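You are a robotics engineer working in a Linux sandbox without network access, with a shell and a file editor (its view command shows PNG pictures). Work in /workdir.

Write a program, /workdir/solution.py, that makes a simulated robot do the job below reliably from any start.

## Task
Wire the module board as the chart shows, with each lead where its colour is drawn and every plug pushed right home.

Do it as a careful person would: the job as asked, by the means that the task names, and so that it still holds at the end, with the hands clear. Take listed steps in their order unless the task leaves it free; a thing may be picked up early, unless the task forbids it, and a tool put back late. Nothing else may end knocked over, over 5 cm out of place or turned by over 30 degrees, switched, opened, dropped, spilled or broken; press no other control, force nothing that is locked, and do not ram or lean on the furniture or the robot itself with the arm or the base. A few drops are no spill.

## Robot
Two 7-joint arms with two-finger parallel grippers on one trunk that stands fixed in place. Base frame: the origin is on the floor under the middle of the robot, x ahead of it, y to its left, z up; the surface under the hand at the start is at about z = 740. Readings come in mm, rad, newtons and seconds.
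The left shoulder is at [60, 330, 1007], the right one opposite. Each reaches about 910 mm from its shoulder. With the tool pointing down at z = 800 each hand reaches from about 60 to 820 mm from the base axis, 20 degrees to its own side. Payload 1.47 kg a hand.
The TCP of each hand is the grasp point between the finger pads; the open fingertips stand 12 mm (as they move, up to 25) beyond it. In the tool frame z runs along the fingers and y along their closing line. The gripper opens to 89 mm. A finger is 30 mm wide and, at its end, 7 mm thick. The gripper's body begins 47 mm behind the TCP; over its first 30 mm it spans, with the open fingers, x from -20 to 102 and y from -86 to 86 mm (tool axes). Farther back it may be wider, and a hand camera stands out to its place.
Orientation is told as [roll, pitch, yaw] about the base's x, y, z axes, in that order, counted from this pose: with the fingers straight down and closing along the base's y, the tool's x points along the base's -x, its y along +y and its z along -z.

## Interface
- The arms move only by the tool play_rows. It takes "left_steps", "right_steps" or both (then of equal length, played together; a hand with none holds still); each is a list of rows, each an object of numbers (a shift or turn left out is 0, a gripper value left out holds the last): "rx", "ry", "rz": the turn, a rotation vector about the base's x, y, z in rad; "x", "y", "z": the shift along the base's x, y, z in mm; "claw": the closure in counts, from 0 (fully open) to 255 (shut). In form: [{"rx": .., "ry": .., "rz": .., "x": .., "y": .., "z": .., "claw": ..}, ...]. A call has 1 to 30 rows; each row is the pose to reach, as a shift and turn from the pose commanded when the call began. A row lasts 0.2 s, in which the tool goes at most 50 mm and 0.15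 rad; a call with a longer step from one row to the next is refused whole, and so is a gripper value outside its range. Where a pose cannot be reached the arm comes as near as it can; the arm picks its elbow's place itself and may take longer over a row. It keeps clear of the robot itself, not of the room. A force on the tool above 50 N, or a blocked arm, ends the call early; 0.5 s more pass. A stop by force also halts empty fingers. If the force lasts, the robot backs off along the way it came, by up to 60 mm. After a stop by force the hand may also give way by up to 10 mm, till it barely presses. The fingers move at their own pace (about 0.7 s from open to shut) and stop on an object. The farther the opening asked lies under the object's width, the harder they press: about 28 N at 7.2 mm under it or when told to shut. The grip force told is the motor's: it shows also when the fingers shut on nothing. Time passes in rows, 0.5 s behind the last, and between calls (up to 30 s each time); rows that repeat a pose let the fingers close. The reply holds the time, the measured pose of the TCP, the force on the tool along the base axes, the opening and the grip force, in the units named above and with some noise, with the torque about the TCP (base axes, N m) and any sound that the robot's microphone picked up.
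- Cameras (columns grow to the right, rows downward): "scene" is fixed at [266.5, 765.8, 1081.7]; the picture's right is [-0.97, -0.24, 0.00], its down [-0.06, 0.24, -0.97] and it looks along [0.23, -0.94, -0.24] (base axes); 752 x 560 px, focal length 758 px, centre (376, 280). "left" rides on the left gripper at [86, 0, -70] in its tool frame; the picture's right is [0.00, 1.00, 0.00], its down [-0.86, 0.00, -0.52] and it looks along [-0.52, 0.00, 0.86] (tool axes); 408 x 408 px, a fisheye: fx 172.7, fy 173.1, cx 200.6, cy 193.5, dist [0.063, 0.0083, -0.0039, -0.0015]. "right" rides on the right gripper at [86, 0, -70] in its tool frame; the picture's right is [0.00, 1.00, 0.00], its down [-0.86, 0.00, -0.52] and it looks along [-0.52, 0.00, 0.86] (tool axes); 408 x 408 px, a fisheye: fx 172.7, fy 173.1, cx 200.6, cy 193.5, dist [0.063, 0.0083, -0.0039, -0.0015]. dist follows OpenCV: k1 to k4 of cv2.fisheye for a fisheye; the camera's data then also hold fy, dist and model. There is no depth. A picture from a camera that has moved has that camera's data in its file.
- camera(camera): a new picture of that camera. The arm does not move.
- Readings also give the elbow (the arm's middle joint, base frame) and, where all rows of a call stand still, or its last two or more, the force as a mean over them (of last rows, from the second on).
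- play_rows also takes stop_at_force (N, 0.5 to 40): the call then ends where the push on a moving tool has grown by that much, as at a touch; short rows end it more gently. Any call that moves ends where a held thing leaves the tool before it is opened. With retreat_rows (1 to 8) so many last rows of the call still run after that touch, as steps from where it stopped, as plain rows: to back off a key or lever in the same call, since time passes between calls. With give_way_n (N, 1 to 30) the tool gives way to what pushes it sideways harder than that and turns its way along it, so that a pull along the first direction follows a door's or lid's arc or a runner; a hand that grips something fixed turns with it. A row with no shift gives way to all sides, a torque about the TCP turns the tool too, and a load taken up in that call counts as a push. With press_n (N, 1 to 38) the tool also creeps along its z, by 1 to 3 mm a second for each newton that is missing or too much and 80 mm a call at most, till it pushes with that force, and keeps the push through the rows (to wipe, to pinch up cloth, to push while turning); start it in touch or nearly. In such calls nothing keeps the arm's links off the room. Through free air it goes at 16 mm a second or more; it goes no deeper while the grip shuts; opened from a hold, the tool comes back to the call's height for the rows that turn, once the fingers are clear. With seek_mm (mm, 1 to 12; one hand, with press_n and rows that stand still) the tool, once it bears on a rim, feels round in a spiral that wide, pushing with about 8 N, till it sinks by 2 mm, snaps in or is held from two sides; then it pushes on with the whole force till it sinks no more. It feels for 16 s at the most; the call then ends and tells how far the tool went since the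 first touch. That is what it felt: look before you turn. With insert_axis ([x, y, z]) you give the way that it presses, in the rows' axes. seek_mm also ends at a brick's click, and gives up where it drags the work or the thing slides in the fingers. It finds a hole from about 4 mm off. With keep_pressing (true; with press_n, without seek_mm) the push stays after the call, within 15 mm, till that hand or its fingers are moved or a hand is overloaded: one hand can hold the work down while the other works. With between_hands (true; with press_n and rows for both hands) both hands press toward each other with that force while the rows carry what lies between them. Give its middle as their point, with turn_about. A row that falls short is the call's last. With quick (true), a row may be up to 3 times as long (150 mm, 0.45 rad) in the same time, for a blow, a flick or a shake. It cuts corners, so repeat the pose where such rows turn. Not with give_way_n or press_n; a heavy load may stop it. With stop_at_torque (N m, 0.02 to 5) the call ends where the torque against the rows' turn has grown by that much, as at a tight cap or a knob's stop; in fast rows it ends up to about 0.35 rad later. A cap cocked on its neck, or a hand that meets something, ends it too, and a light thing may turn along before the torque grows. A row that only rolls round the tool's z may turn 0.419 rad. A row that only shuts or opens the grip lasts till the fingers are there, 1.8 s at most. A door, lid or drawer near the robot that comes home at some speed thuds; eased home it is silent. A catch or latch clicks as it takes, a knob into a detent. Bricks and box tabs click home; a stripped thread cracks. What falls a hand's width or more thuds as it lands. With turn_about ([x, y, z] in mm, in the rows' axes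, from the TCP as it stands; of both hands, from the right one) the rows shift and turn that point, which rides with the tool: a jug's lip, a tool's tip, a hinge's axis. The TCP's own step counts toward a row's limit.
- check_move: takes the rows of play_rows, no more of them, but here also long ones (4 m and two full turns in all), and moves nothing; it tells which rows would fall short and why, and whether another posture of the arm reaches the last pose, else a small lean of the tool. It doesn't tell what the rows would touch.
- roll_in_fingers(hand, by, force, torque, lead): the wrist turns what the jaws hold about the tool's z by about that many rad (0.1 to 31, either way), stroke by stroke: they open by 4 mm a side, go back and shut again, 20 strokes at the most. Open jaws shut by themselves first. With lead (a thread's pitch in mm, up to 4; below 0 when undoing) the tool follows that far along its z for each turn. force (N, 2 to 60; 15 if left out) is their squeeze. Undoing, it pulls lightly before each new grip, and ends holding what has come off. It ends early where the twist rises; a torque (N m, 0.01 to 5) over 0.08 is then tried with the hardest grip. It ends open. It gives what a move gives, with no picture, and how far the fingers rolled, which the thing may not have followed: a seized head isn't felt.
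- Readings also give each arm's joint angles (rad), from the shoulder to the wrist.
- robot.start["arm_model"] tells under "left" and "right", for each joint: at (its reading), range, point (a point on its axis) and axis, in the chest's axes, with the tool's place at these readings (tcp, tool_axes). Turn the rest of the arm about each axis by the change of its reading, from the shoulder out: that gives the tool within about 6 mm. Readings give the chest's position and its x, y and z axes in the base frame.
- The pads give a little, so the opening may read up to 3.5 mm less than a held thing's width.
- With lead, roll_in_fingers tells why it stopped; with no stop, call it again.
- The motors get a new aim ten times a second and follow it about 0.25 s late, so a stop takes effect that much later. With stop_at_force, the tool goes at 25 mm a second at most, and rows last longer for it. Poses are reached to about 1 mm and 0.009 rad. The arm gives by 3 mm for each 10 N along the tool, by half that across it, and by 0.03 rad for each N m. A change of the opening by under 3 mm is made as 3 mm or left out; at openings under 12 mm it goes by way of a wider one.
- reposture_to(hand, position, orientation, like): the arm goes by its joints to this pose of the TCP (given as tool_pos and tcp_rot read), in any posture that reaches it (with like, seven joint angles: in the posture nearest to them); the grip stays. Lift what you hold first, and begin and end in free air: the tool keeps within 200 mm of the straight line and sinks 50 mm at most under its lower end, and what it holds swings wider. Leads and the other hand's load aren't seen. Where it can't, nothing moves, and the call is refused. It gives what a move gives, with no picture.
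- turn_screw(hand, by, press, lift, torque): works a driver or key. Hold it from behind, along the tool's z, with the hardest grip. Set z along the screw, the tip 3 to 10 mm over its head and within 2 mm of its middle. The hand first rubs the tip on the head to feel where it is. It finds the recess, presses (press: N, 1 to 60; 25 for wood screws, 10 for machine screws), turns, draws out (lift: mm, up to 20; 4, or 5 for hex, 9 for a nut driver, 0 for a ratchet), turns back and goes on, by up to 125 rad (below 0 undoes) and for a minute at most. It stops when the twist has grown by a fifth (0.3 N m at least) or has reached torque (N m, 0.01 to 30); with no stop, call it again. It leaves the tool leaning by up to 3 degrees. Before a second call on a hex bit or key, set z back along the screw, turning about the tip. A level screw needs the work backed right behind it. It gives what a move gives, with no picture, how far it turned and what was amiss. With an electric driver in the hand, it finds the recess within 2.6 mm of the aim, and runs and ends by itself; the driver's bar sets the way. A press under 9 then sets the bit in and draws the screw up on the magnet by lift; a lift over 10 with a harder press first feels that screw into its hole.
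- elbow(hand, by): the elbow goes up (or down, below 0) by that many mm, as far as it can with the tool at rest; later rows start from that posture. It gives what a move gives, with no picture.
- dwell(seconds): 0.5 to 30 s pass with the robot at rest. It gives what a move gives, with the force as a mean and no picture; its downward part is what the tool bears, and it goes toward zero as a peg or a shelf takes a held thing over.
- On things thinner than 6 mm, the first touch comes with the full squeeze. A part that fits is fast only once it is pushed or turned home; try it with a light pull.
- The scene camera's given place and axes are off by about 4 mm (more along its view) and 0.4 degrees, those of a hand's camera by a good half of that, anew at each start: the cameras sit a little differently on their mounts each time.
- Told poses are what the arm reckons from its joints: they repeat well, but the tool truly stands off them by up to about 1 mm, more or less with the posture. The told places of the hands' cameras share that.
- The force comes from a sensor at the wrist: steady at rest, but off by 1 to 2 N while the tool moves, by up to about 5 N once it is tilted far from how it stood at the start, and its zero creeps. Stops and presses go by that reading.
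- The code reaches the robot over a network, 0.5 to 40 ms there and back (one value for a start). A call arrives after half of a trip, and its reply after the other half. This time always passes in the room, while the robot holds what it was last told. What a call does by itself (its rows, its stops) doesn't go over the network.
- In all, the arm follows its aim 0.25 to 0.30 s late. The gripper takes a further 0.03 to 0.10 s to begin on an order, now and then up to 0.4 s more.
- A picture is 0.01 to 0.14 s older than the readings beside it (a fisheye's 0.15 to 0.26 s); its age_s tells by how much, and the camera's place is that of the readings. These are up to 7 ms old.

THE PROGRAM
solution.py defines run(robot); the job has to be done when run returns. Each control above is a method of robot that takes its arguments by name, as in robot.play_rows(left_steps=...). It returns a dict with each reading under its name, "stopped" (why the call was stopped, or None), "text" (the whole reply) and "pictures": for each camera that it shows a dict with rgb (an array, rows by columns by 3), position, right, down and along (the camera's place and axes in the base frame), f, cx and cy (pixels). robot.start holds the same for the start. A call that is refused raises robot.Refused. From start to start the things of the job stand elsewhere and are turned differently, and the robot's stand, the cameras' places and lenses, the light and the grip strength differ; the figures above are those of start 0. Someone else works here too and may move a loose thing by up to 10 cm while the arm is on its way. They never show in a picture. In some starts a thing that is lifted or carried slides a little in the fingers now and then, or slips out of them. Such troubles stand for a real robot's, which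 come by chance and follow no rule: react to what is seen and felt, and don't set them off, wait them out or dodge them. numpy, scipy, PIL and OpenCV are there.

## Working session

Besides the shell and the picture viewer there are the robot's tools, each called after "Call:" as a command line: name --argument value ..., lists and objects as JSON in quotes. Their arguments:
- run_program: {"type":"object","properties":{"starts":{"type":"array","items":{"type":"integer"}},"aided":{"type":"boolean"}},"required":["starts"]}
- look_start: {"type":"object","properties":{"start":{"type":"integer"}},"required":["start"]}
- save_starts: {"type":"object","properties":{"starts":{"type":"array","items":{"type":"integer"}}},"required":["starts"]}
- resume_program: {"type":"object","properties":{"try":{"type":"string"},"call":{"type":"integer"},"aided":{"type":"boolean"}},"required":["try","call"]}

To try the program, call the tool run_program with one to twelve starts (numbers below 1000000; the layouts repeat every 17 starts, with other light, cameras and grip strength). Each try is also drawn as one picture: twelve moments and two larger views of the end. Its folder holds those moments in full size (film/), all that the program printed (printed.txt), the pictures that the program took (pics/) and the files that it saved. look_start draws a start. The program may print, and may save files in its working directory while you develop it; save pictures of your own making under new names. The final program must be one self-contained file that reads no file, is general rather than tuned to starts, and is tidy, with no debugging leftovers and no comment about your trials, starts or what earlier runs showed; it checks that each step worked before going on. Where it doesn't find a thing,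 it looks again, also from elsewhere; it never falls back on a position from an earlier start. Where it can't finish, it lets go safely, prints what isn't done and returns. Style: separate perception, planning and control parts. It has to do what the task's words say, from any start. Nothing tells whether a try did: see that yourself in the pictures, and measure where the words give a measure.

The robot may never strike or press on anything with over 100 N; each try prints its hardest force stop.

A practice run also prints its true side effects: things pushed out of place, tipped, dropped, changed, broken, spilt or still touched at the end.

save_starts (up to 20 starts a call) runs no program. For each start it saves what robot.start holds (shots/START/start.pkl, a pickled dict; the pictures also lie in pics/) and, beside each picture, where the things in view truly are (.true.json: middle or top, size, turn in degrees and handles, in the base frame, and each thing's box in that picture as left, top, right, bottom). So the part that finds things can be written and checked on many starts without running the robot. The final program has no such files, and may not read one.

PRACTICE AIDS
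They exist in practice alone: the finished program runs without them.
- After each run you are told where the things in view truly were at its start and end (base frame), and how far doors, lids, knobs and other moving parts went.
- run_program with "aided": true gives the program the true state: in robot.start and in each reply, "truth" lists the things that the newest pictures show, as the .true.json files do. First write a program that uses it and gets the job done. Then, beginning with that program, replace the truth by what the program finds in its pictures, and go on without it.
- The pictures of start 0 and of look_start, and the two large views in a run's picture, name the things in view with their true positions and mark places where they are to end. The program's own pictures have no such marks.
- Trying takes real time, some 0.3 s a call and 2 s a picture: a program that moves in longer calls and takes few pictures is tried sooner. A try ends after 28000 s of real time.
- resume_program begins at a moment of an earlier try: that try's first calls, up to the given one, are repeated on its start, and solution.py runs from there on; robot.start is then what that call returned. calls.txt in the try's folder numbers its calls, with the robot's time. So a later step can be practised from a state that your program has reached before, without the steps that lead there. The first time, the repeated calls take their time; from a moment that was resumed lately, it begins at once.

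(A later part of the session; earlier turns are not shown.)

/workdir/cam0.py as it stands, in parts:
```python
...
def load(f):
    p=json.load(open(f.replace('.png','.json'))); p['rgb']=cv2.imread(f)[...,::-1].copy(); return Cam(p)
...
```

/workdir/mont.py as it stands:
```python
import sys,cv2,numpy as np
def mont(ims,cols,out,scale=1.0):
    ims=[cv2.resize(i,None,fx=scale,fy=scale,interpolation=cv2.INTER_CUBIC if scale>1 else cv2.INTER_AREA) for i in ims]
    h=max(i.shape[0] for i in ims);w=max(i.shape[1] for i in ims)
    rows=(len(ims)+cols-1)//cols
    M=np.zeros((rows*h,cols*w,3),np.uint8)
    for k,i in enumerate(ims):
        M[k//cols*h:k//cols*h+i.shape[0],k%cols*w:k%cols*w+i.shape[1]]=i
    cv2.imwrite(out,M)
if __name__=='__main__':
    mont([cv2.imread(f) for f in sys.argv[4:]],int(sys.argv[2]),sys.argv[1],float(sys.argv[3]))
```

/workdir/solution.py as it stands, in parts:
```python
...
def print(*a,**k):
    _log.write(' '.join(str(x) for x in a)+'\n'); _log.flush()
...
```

View /workdir/v/m.png

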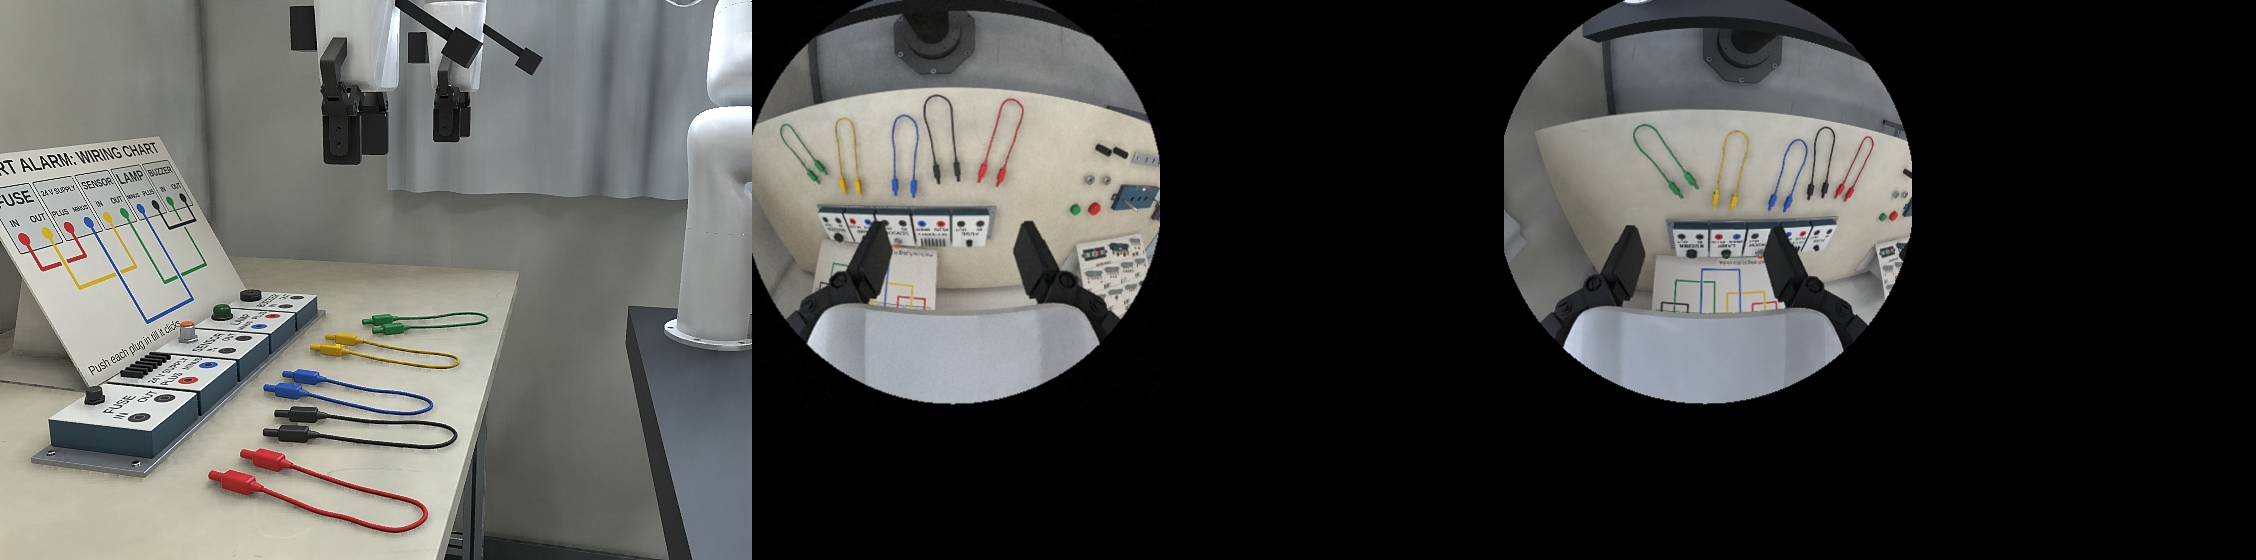

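View /workdir/v/m2.png

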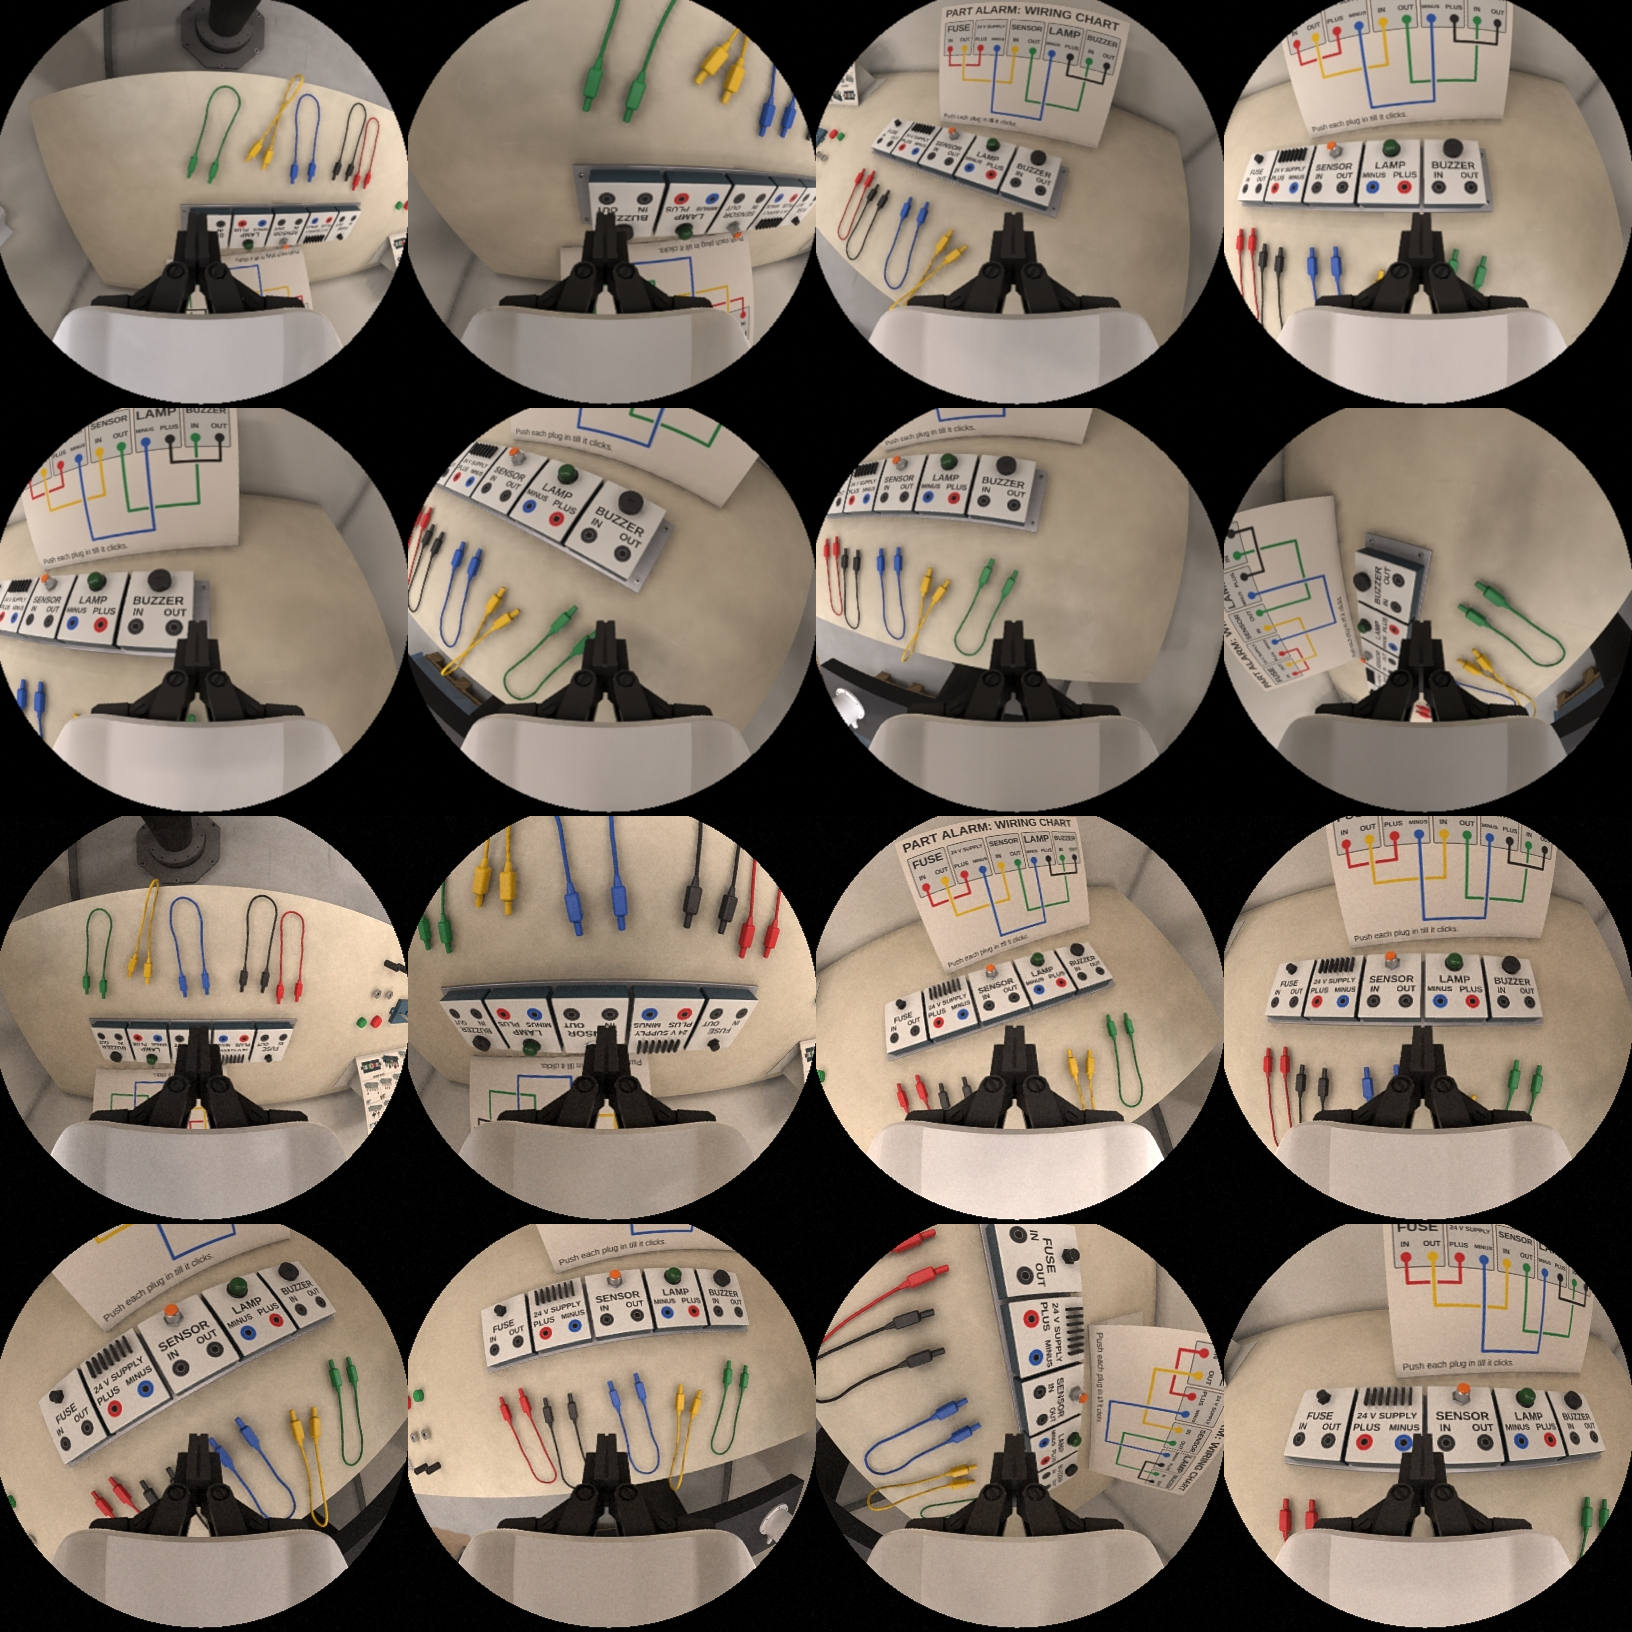

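```bash
mkdir -p /workdir/src && cd /workdir && python3 ba0.py 2>&1 | grep -A1 " 0 \[" ; cat > src/p1.py <<'EOF'
"""Wire a module board as its chart shows, with every plug pushed home.

The hand cameras are calibrated on the board's sockets and the wiring is read off the chart.
Each plug is then taken where it lies, stood on its nose and pressed in till it clicks.
Lengths are in mm and angles in rad; a pose is a 4 x 4 matrix in the base frame.
"""
import itertools
from collections import Counter
from dataclasses import dataclass, field, replace
from functools import lru_cache

import cv2
import numpy as np
from scipy.optimize import least_squares
from scipy.spatial.transform import Rotation

# ======================================================================================
# Shapes and geometry
# ======================================================================================

COLOURS = ("red", "yellow", "green", "blue", "black")
SIDES = {"left": 1, "right": -1}
DEG = np.pi / 180
UP = np.array([0.0, 0.0, 1.0])
FINGERS_DOWN = np.diag([-1.0, 1.0, -1.0])
BENCH_HEIGHT = 740.0

# A plug's frame has its origin in the middle and x toward the nose.
TIP, FRONT, REAR, TAIL = 28.0, 12.0, -18.0, -28.0
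BODY_HALF, NOSE_RADIUS, CORD_RADIUS = 7.0, 4.0, 2.0
CORD_LENGTH = 300.0

# The board's frame has its origin amid the row of sockets, x toward the chart and z up.
SOCKETS = np.array([[0.0, (2 - i // 2) * 98 + (-24 if i % 2 else 24), 0.0] for i in range(10)])
RING_RADIUS = 11.0
BENCH = -36.0
MODULES = np.array([[-26.0, -243.0, BENCH], [84.0, 243.0, -1.0]])
BASE_PLATE = np.array([[-31.0, -265.0, BENCH], [90.0, 265.0, BENCH + 4]])
RAISED_PARTS = np.array([[42.0, -230.0, BENCH], [86.0, 230.0, 32.0]])
WORK_ZONE = np.array([[-330.0, -480.0, BENCH], [75.0, 450.0, 90.0]])

FINGER_END, FINGER_HALF_WIDTH = 25.0, 15.0


def unit(vectors):
    vectors = np.asarray(vectors, float)
    return vectors / (np.linalg.norm(vectors, axis=-1, keepdims=True) + 1e-12)


def wrap(angle):
    return (angle + np.pi) % (2 * np.pi) - np.pi


def rotation(vector):
    return cv2.Rodrigues(np.array(vector, float))[0]


def rotation_vector(matrix):
    return Rotation.from_matrix(matrix).as_rotvec()


def make_pose(position, axes=np.eye(3)):
    pose = np.eye(4)
    pose[:3, :3], pose[:3, 3] = axes, position
    return pose


def aimed(position, heading, pitch=0.0, roll=0.0):
    """The pose whose x axis has this heading and dips by this pitch."""
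    axes = rotation([0, 0, heading]) @ rotation([0, pitch, 0]) @ rotation([roll, 0, 0])
    return make_pose(position, axes)


def heading_of(pose):
    return np.arctan2(pose[1, 0], pose[0, 0])


def pitch_of(pose):
    return -np.arcsin(np.clip(pose[2, 0], -1, 1))


def shifted(pose, shift):
    return make_pose(pose[:3, 3] + shift, pose[:3, :3])


def carried(pose, points):
    """Points given in a pose's frame, in the outer frame."""
    return np.asarray(points, float) @ pose[:3, :3].T + pose[:3, 3]


def within(pose, points):
    """Points of the outer frame, in a pose's frame."""
    return (np.asarray(points, float) - pose[:3, 3]) @ pose[:3, :3]


def distance(a, b):
    return np.linalg.norm(np.asarray(a, float) - b, axis=-1)


def box_distance(points, box):
    """Signed distance of points from a box given by its two corners."""
    beyond = np.maximum(box[0] - points, points - box[1])
    return np.linalg.norm(np.maximum(beyond, 0), axis=-1) + np.minimum(beyond.max(axis=-1), 0)


def prism(corners, y_from, y_to, step=11.0):
    """A grid of points that fills a four-cornered (x, z) outline drawn out along y."""
    a, b, c, d = np.array(corners, float)
    u, v, w = np.meshgrid(*(np.linspace(0, 1, int(np.ceil(length / step)) + 1)
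                            for length in (distance(a, b), distance(a, d), abs(y_to - y_from))))
    u, v, w = u.reshape(-1, 1), v.reshape(-1, 1), w.ravel()
    flat = (1 - v) * ((1 - u) * a + u * b) + v * ((1 - u) * d + u * c)
    return np.column_stack([flat[:, 0], y_from + w * (y_to - y_from), flat[:, 1]])


def block(x_from, x_to, y_from, y_to, z_from, z_to, step=11.0):
    corners = [(x_from, z_from), (x_to, z_from), (x_to, z_to), (x_from, z_to)]
    return prism(corners, y_from, y_to, step)


@lru_cache(maxsize=None)
def hand_parts(gap):
    """The convex parts of a hand at this opening, as points in the tool frame."""
    inner, wide = gap / 2, FINGER_HALF_WIDTH
    finger = [block(-wide, wide, inner, inner + 7, 17, FINGER_END, 5),
              block(-wide, wide, inner, inner + 13, -12, 17, 8),
              block(-13, 13, inner, inner + 22, -28, -12),
              block(-10, 10, 4, inner + 51, -50, -28)]
    return finger + [part * [1, -1, 1] for part in finger] + [
        block(-25, 35, -54, 54, -150, -47, 18),
        block(-56, -30, -15, 15, -118, -80, 15),
        prism([(74, -73), (95, -62), (111, -84), (91, -96)], -12, 12),
        prism([(35, -112), (88, -82), (93, -91), (40, -122)], -5, 5)]


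def circle(x, radius, count=8):
    angles = np.arange(count) * 2 * np.pi / count
    return np.column_stack([np.full(count, x), radius * np.cos(angles), radius * np.sin(angles)])


def rounded_square(x, half, corner):
    flat = half - corner
    return np.array([(x, a * y, b * z) for y, z in ((half, flat), (flat, half))
                     for a in (-1, 1) for b in (-1, 1)])


PLUG_PARTS = (np.vstack([rounded_square(x, BODY_HALF, 1.5) for x in (REAR, FRONT)]),
              np.vstack([circle(FRONT, NOSE_RADIUS), circle(TIP, NOSE_RADIUS)]),
              np.vstack([circle(REAR, NOSE_RADIUS), circle(TAIL, 2.5)]),
              np.vstack([circle(TAIL, CORD_RADIUS), circle(TAIL - 9, CORD_RADIUS)]))


@dataclass(eq=False)
class Plug:
    colour: str
    pose: np.ndarray
    match: float = 1.0

    @property
    def middle(self):
        return self.pose[:3, 3]

    @property
    def axis(self):
        return self.pose[:3, 0]


class Unfinished(Exception):
    """The job cannot be carried on."""


class Setback(Exception):
    """A step went wrong in a way that a new attempt may mend."""
EOF
cat > src/p2.py <<'EOF'


# ======================================================================================
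# Perception
# ======================================================================================

@lru_cache(maxsize=None)
def pixel_rays(shape, focal, centre, fisheye):
    """The direction of every pixel, in camera axes."""
    rows, columns = np.indices(shape)
    plane = (np.dstack([columns, rows]) - centre) / focal
    if not fisheye:
        return unit(np.dstack([plane, np.ones(shape)])).astype(np.float32)
    radius = np.linalg.norm(plane, axis=-1)
    angles = np.linspace(0, np.pi / 2, 200)
    angle = np.interp(radius, angles * np.polyval(fisheye[::-1] + (1,), angles ** 2), angles)
    return np.dstack([unit(plane) * np.sin(angle)[..., None], np.cos(angle)]).astype(np.float32)


def sample(image, pixels):
    """The image's values at these (column, row) places; zero outside it."""
    flat = pixels.reshape(-1, 2).astype(np.float32)
    padded = np.resize(flat, (-(-len(flat) // 1024), 1024, 2))
    values = cv2.remap(image, padded, None, cv2.INTER_LINEAR, borderValue=0)
    depth = image.shape[2:]
    return values.reshape(-1, *depth)[:len(flat)].reshape(pixels.shape[:-1] + depth)


def smoothstep(values, low, high):
    return np.clip((values - low) / (high - low), 0, 1).astype(np.float32)


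def colour_evidence(rgb, colour, span):
    """How surely each white-balanced pixel has this colour; span is the widest black thing."""
    red, green, blue = cv2.split(rgb)
    value = np.maximum(np.maximum(red, green), blue) + 6
    if colour == "black":
        kernel = np.ones((span | 1, span | 1), np.uint8)
        surround = cv2.morphologyEx(cv2.blur(value, (3, 3)), cv2.MORPH_CLOSE, kernel)
        chroma = (value - 6 - np.minimum(np.minimum(red, green), blue)) / (value + 20)
        return smoothstep(value / surround, 0.68, 0.42) * smoothstep(chroma, 0.34, 0.22)
    lead, low, high = {"red": (red - 1.6 * np.maximum(green, blue) + 0.6 * blue, 0.15, 0.5),
                       "yellow": (np.minimum(green, 2 * green - 0.7 * red) - blue, 0.22, 0.48),
                       "green": (green - np.maximum(red, blue), 0.05, 0.27),
                       "blue": (blue - np.maximum(red, green), 0.08, 0.36)}[colour]
    return smoothstep(lead / value, low, high)


class View:
    """A picture, the camera that took it, and which of its pixels the robot leaves free."""

    def __init__(self, camera, picture, robot_parts=()):
        self.camera = camera
        self.rgb = np.asarray(picture["rgb"], np.float32)
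        self.shape = self.rgb.shape[:2]
        self.told = make_pose(picture["position"],
                              np.array([picture[k] for k in ("right", "down", "along")]).T)
        self.pose = self.told
        self.focal = (picture["f"], picture.get("fy", picture["f"]))
        self.centre = (picture["cx"], picture["cy"])
        self.fisheye = tuple(picture["dist"]) if picture.get("model") == "fisheye" else ()
        self.robot_parts = robot_parts

    def remount(self, error):
        """Correct the camera's told place by a shift and a turn in its own axes."""
        self.pose = self.told @ make_pose(error[:3], rotation(error[3:]))

    def project(self, points):
        local = within(self.pose, points)
        if not self.fisheye:
            return local[..., :2] / np.maximum(local[..., 2:], 1) * self.focal + self.centre
        radius = np.hypot(local[..., 0], local[..., 1]) + 1e-9
        angle = np.minimum(np.arctan2(radius, local[..., 2]), 1.7)
        scale = angle * np.polyval(self.fisheye[::-1] + (1,), angle * angle) / radius
        return local[..., :2] * scale[..., None] * self.focal + self.centre

    def rays(self):
        return pixel_rays(self.shape, self.focal, self.centre, self.fisheye) @ self.pose[:3, :3].T

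    def pixel_size(self, point):
        return distance(point, self.pose[:3, 3]) / self.focal[0]

    def covered_by(self, parts, margin):
        """The pixels that convex parts cover, widened by a margin in pixels."""
        mask = np.zeros(self.shape, np.uint8)
        for points in parts:
            ahead = points[within(self.pose, points)[:, 2] > 12]
            if len(ahead) > 2:
                outline = np.clip(self.project(ahead), -3000, 3000).round().astype(np.int32)
                cv2.fillConvexPoly(mask, cv2.convexHull(outline), 1)
        return cv2.dilate(mask, np.ones((2 * margin + 1,) * 2, np.uint8)) > 0

    def free_pixels(self):
        free = ~self.covered_by(self.robot_parts, 2)
        if self.fisheye:
            free &= pixel_rays(self.shape, self.focal, self.centre, self.fisheye)[..., 2] > 0.42
        return free

    def flattened(self, plane, xs, ys):
        """The picture laid onto a grid in a pose's x-y plane, and where that grid is in view."""
        x, y = np.meshgrid(xs, ys)
        pixels = self.project(carried(plane, np.dstack([x, y, np.zeros_like(x)])))
        return sample(self.rgb, pixels), sample(self.free_pixels().astype(np.float32), pixels) > 0.9


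# ---- The board and the cameras' mounts -----------------------------------------------

def find_rings(view, plane, xs, ys):
    """The middles of the dark or coloured socket rings that lie on a 1 mm grid in a plane."""
    flat, seen = view.flattened(plane, xs, ys)
    grey = flat.min(axis=2)
    reach = int(RING_RADIUS) + 4
    radius = np.hypot(*np.mgrid[-reach:reach + 1, -reach:reach + 1])
    template = smoothstep(radius, RING_RADIUS - 1, RING_RADIUS + 1)
    band = ((radius > 6) & (radius < reach)).astype(np.float32)
    score = np.nan_to_num(cv2.matchTemplate(grey, template, cv2.TM_CCOEFF_NORMED, mask=band))
    score[np.abs(score) > 1.01] = 0
    peaks = (score == cv2.dilate(score, np.ones((21, 21), np.uint8))) & (score > 0.85)
    middles = []
    for j, i in np.argwhere(peaks[1:-1, 1:-1]) + 1:
        window = np.s_[j:j + 2 * reach + 1, i:i + 2 * reach + 1]
        if seen[window][band > 0].all() and grey[window].std() > 0.2 * grey[window].mean():
            di, dj = (0.5 * (a - c) / min(a - 2 * b + c, -1e-6)
                      for a, b, c in (score[j, i - 1:i + 2], score[j - 1:j + 2, i]))
            middles.append([xs[i + reach] + di, ys[j + reach] + dj, 0])
    return carried(plane, np.reshape(middles, (-1, 3)))


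def find_board(views):
    """The board's rough pose, or None unless both ends of the socket row are certain."""
    plane = make_pose([0, 0, BENCH_HEIGHT - BENCH])
    rings = np.vstack([find_rings(view, plane, np.arange(430.0, 880), np.arange(-520.0, 520))
                       for view in views])
    guesses = []
    for ring, socket, heading in itertools.product(rings, SOCKETS, np.arange(-20, 21) * DEG):
        board = aimed(ring - rotation([0, 0, heading]) @ socket, heading)
        misses = distance(carried(board, SOCKETS)[:, None], rings).min(axis=1)
        if max(misses[0], misses[-1]) < 20:
            guesses.append((np.maximum(0, 1 - misses / 25).sum(), board))
    score, board = max(guesses, key=lambda guess: guess[0], default=(0, None))
    return board if score > 5 else None


def sight_sockets(view, board):
    """Which sockets a view shows, and at which pixels."""
    rings = find_rings(view, board, np.arange(-40.0, 41), np.arange(-265.0, 266))
    misses = distance(rings[:, None], carried(board, SOCKETS))
    near = misses.min(axis=1) < 18
    return misses.argmin(axis=1)[near], view.project(rings[near])


def calibrate(views, board):
    """The board's exact pose and each camera's mount error, from the sockets in many views."""
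    cameras = sorted({view.camera for view in views})
    spread = np.r_[50, 50, 3, 0.3, np.tile([3, 3, 3, 0.008, 0.008, 0.008], len(cameras))]
    guess = np.r_[board[:3, 3], heading_of(board), np.zeros(6 * len(cameras))]

    def unpack(scaled):
        values = guess + scaled * spread
        mounts = dict(zip(cameras, values[4:].reshape(-1, 6)))
        for view in views:
            view.remount(mounts[view.camera])
        return aimed(values[:3], values[3]), mounts

    def misses(scaled):
        sockets = carried(unpack(scaled)[0], SOCKETS)
        seen = [(view.project(sockets[numbers]) - pixels).ravel()
                for view, (numbers, pixels) in zip(views, sightings)]
        return np.concatenate(seen + [0.25 * scaled])

    scaled = np.zeros(len(guess))
    for _ in range(2):
        sightings = [sight_sockets(view, board) for view in views]
        fit = least_squares(misses, scaled, loss="soft_l1", f_scale=0.3)
        scaled = fit.x
        board, mounts = unpack(scaled)
    useful = Counter(view.camera for view, (numbers, _) in zip(views, sightings) if len(numbers) > 2)
    return board, mounts, useful, np.median(np.abs(fit.fun))


def white_of(views, board):
    """A camera's colour cast, from the board's neutral top."""
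    spots = carried(board, [(x, y + 16 * side, 0) for _, y, _ in SOCKETS
                            for side in (-1, 1) for x in (-14, 8)])
    colours = []
    for view in views:
        pixels = view.project(spots)
        colours.append(sample(view.rgb, pixels)[sample(view.free_pixels().astype(np.float32), pixels) > 0.9])
    colours = np.vstack(colours)
    bright = colours[colours.sum(axis=1) >= np.median(colours.sum(axis=1))]
    return np.median(bright / bright.mean(axis=1, keepdims=True), axis=0).astype(np.float32)


# ---- The chart -----------------------------------------------------------------------

def read_chart(view, board, white):
    """The colours of the chart's ten socket dots from left to right, or None."""
    sheet = board @ aimed([130, 0, BENCH], 0, -64 * DEG)
    flat, seen = view.flattened(sheet, np.arange(40.0, 400), np.arange(520.0, -520, -1))
    dots = []
    for colour in COLOURS:
        blobs = cv2.GaussianBlur(colour_evidence(flat / white, colour, 31) * seen, None, 3)
        peaks = (blobs == cv2.dilate(blobs, np.ones((15, 15), np.uint8))) & (blobs > 0.5)
        dots += [(blobs[j, i], colour, (j, i)) for j, i in np.argwhere(peaks)]
    dots = sorted(sorted(dots, reverse=True)[:60], key=lambda dot: dot[2][0])
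    places = np.array([dot[2] for dot in dots], float)
    rows = []
    for first, last in itertools.combinations(range(len(dots)), 2):
        length, along = distance(places[last], places[first]), unit(places[last] - places[first])
        if not 200 < length < 520 or along[0] < 0.9:
            continue
        offsets = places[first:last + 1] - places[first]
        members = first + np.flatnonzero(np.abs(offsets @ [along[1], -along[0]]) < 4)
        colours = [dots[k][1] for k in members]
        if sorted(colours) == sorted(2 * COLOURS):
            steps = np.diff(places[members] @ along) + 1e-6
            if np.abs(np.log(np.abs(steps[1:] / steps[:-1]))).max() < 0.3:
                rows.append((sum(dots[k][0] for k in members), tuple(colours)))
    return max(rows)[1] if rows else None
EOF
cat > build.py <<'EOF'
import sys,glob,re
final='final' in sys.argv
out=''
for f in sorted(glob.glob('/workdir/src/p[0-9].py')):
    out+=open(f).read()
if final:
    out=''.join(l for l in out.splitlines(True) if '#DBG' not in l)
else:
    out+=open('/workdir/src/dbg.py').read()
open('/workdir/sol.py','w').write(out)
if 'put' in sys.argv or final: open('/workdir/solution.py','w').write(out)
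EOF
touch src/dbg.py; python3 build.py; cat > t1.py <<'EOF'
from sol import *
import glob,json,pickle,time
from mont import mont
np.set_printoptions(precision=2,suppress=True,linewidth=200)
def tool(r,h): return make_pose(r[h+'_tool_pos'],Rotation.from_euler('xyz',r[h+'_tcp_rot']).as_matrix()@FINGERS_DOWN)
def parts(r): return [carried(tool(r,h),p) for h in SIDES for p in hand_parts(round(r[h+'_finger_gap']))]
ims=[]
for s in (0,8,11):
    vs=[]
    for f in sorted(glob.glob(f'runs/007_start{s}/p0*.pkl')):
        r,last=pickle.load(open(f,'rb')); c=list(r['pictures'])[0]; vs.append(View(c,r['pictures'][c],parts(last)))
    st=pickle.load(open(f'shots/{s}/start.pkl','rb')); sv=[View(c,p,parts(st)) for c,p in st['pictures'].items()]
    t=time.time(); b=find_board(sv); print(s,None if b is None else b[:3,3],time.time()-t)
    if b is None: b=find_board(vs[:3])
    b,m,u,e=calibrate(vs+sv,b); print(b[:3,3],heading_of(b),u,e,time.time()-t); print({k:np.r_[v[:3],v[3:]/DEG] for k,v in m.items()})
    W={c:white_of([v for v in vs+sv if v.camera==c],b) for c in m}; print(W)
    for v in vs+sv:
        r=read_chart(v,b,W[v.camera]); print(v.camera[0]+':'+('-' if r is None else ''.join(c[0] if c!='black' else 'k' for c in r)),len(sight_sockets(v,b)[0]),end=' ')
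    print(time.time()-t)
    if s==8:
        for v in vs[3:4]+vs[9:10]+sv:
            im=v.rgb.copy(); im[~v.free_pixels()]+=[50,0,50]; ims.append(im.clip(0,255).astype(np.uint8)[...,::-1])
mont(ims,3,'v/m.png')
for s in range(17):
    st=pickle.load(open(f'shots/{s}/start.pkl','rb')); sv=[View(c,p,parts(st)) for c,p in st['pictures'].items()]
    b=find_board(sv); print(s,None if b is None else (b[:3,3].round(),round(heading_of(b)/DEG),[len(sight_sockets(v,b)[0]) for v in sv]), st['pictures']['scene']['position'],st['pictures']['scene']['f'])
EOF
python3 t1.py
```

```text
0 0 [650.94 -49.76 777.13   0.    23.93  97.66] rms 0.213 146
    R [ 1.14 -2.69 -2.22  1.9   3.03  6.32 -0.   -0.   -0.    0.    0.  ] L [ 0.46  1.92 -0.39  1.5   0.45  2.22  0.    0.    0.    0.    0.  ]
--
8 0 [650.5   99.55 776.16   0.    23.92  97.73] rms 0.329 143
    R [ 2.64  0.09  1.57  4.16 -1.46  6.77  0.    0.   -0.    0.    0.  ] L [ 1.61  1.61  2.99  4.75 -3.85  3.    0.    0.    0.    0.    0.  ]
--
11 0 [701.75  -0.51 775.77   0.    24.01  98.1 ] rms 0.221 144
    R [-1.12  0.36 -5.09  4.11  2.63 -3.99  0.    0.    0.   -0.    0.  ] L [ 1.56  1.6  -2.35 -1.   -0.83  0.84  0.    0.    0.    0.    0.  ]
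0 [652.32 -59.13 776.  ] 0.6915538311004639
[651.15 -49.67 776.75] 0.00498745082635374 Counter({'right': 9, 'left': 9, 'scene': 1}) 0.12531482648280215 1.3961734771728516
{'left': array([-0.14,  1.51, -0.24, -0.2 ,  0.04, -0.13]), 'right': array([ 1.4 , -2.95, -2.61, -0.15, -0.22, -0.39]), 'scene': array([ 2.3 , -1.  ,  3.18, -0.2 , -0.36, -0.14])}
{'left': array([1.  , 1.  , 0.99], dtype=float32), 'right': array([0.98, 1.  , 1.02], dtype=float32), 'scene': array([0.99, 1.01, 1.  ], dtype=float32)}
r:- 7 r:- 10 r:- 10 r:- 10 r:- 8 r:- 10 r:- 10 r:- 5 l:- 7 l:- 8 l:ryrbygbkgk 10 l:- 10 l:- 7 l:- 9 l:- 10 l:- 3 s:- 10 r:- 7 l:- 7 2.956883430480957
8 [647.38  95.35 776.  ] 0.6530728340148926
[650.78  99.54 775.81] 0.0019452874932612463 Counter({'left': 9, 'right': 8, 'scene': 1}) 0.13208202035316674 1.4275715351104736
{'left': array([ 1.5 ,  1.45,  2.78, -0.28,  0.24, -0.16]), 'right': array([ 3.18, -0.32,  1.68, -0.32,  0.03, -0.37]), 'scene': array([ 1.09, -0.34,  5.63, -0.34, -0.35, -0.01])}
{'left': array([1.09, 1.  , 0.92], dtype=float32), 'right': array([1.06, 1.  , 0.95], dtype=float32), 'scene': array([1.02, 1.  , 0.97], dtype=float32)}
r:- 8 r:- 8 r:- 10 r:- 10 r:- 6 r:- 8 r:- 9 r:- 2 l:- 7 l:- 9 l:- 10 l:- 10 l:- 8 l:- 10 l:- 10 l:ryrbygbkgk 5 s:- 10 r:- 7 l:- 7 3.0273308753967285
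11 [701.12   4.62 776.  ] 0.5848886966705322
[701.68  -0.57 775.87] 0.004228602314130948 Counter({'right': 9, 'left': 9, 'scene': 1}) 0.150411769257488 1.4008147716522217
{'left': array([ 1.72,  1.19, -2.32, -0.02,  0.04, -0.05]), 'right': array([-1.31,  0.78, -4.98, -0.14, -0.11,  0.22]), 'scene': array([ 1.71, -2.56,  9.44,  0.16, -0.16, -0.87])}
{'left': array([0.99, 1.01, 1.  ], dtype=float32), 'right': array([1.01, 1.01, 0.98], dtype=float32), 'scene': array([1.  , 1.01, 0.99], dtype=float32)}
r:- 7 r:- 8 r:- 10 r:- 10 r:- 10 r:- 10 r:- 10 r:- 8 l:- 7 l:- 8 l:- 10 l:- 10 l:- 10 l:- 10 l:- 10 l:ryrbygbkgk 7 s:- 10 r:- 3 l:- 6 2.9148550033569336
0 (array([652., -59., 776.]), 0, [10, 6, 7]) [ 266.5  765.8 1081.7] 758.2
1 (array([636., 111., 776.]), 0, [10, 3, 0]) [ -94.   707.9 1109.8] 769.3
2 (array([601.,  48., 776.]), 0, [10, 8, 8]) [ 155.5  828.3 1131.2] 769.3
3 (array([602.,  97., 776.]), 0, [4, 9, 10]) [ 363.6  810.2 1398.7] 671.6
4 (array([646.,  56., 776.]), 0, [10, 8, 7]) [ 466.6 -467.3 1591.9] 682.4
5 (array([652., -63., 776.]), 0, [10, 5, 7]) [ 325.8  660.5 1386.4] 668.8
6 (array([598.,  99., 776.]), 0, [10, 7, 7]) [ 370.7  781.7 1403.3] 730.1
7 (array([711.,  91., 776.]), 0, [10, 6, 5]) [ 252.9  785.5 1373.1] 684.8
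8 (array([647.,  95., 776.]), 1, [10, 7, 7]) [  -2.1  755.  1198.8] 769.3
9 (array([649., -47., 776.]), 0, [10, 6, 7]) [ 393.3  770.1 1146.4] 681.4
10 (array([ 698., -103.,  776.]), 0, [8, 3, 6]) [ 272.4  521.2 1447.6] 671.2
11 (array([701.,   5., 776.]), 0, [10, 3, 6]) [ 449.3  760.6 1352.7] 684.3
12 (array([598.,   0., 776.]), 0, [10, 7, 8]) [ -20.2  628.3 1242.1] 769.3
13 (array([702.,  50., 776.]), 0, [7, 6, 6]) [ 237.9  617.4 1436.2] 671.7
14 (array([ 654., -100.,  776.]), 0, [10, 7, 7]) [ 197.1  621.8 1196.2] 736.5
15 (array([ 600., -100.,  776.]), -1, [8, 7, 8]) [ 211.4  528.4 1444.9] 666.6
16 (array([652.,  52., 776.]), 0, [10, 7, 7]) [ 378.3 -477.2 1558.7] 736.7
```

View /workdir/v/m.png

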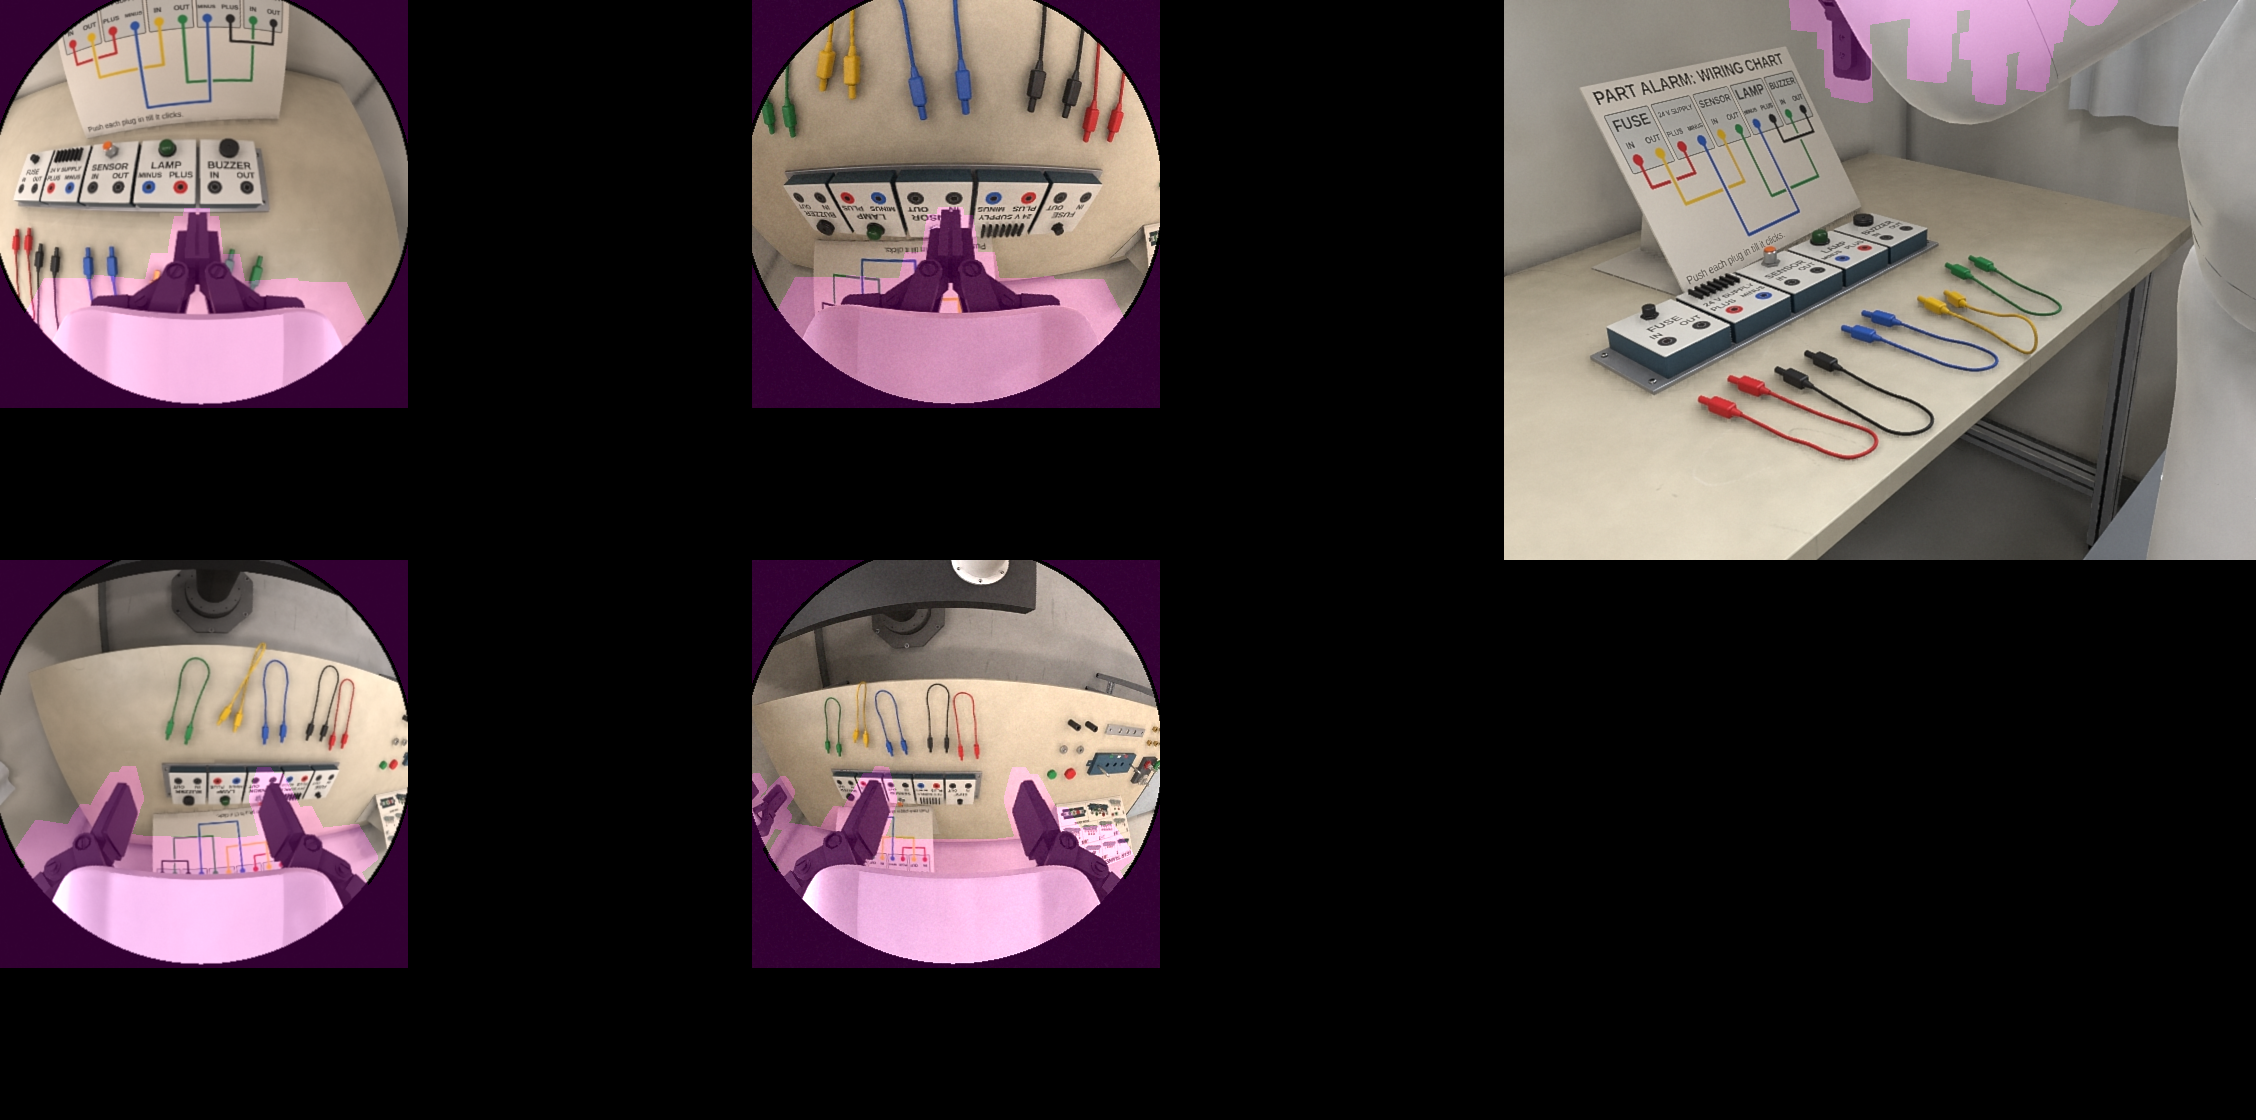

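```bash
cd /workdir && cat > t2.py <<'EOF'
from sol import *
import glob,json,pickle,time
from mont import mont
def tool(r,h): return make_pose(r[h+'_tool_pos'],Rotation.from_euler('xyz',r[h+'_tcp_rot']).as_matrix()@FINGERS_DOWN)
def parts(r): return [carried(tool(r,h),p) for h in SIDES for p in hand_parts(round(r[h+'_finger_gap']))]
ims=[]
for s,b in ((0,[651,-50,776]),(8,[651,100,776]),(11,[702,0,776])):
    board=make_pose(b)
    fs=sorted(glob.glob(f'runs/007_start{s}/p0*.pkl'))
    for f in (fs[2],fs[10]):
        r,last=pickle.load(open(f,'rb')); c=list(r['pictures'])[0]; view=View(c,r['pictures'][c],parts(last))
        white=white_of([view],board)
        sheet = board @ aimed([130, 0, BENCH], 0, -64 * DEG)
        flat, seen = view.flattened(sheet, np.arange(40.0, 400), np.arange(520.0, -520, -1))
        im=np.ascontiguousarray(flat.clip(0,255).astype(np.uint8)[...,::-1].transpose(1,0,2)[::-1])
        for colour in COLOURS:
            blobs = cv2.GaussianBlur(colour_evidence(flat / white, colour, 31) * seen, None, 3)
            peaks = (blobs == cv2.dilate(blobs, np.ones((15, 15), np.uint8))) & (blobs > 0.5)
            for j,i in np.argwhere(peaks):
                cv2.circle(im,(int(j),359-int(i)),8,(255,0,255)); cv2.putText(im,colour[:3][-1]+'%d'%(blobs[j,i]*100),(int(j)+5,359-int(i)+15),0,0.35,(255,0,0))
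        ims.append(im[:,150:-100])
mont(ims,2,'v/m2.png')
EOF
python3 t2.py
```

```text
(no output)
```

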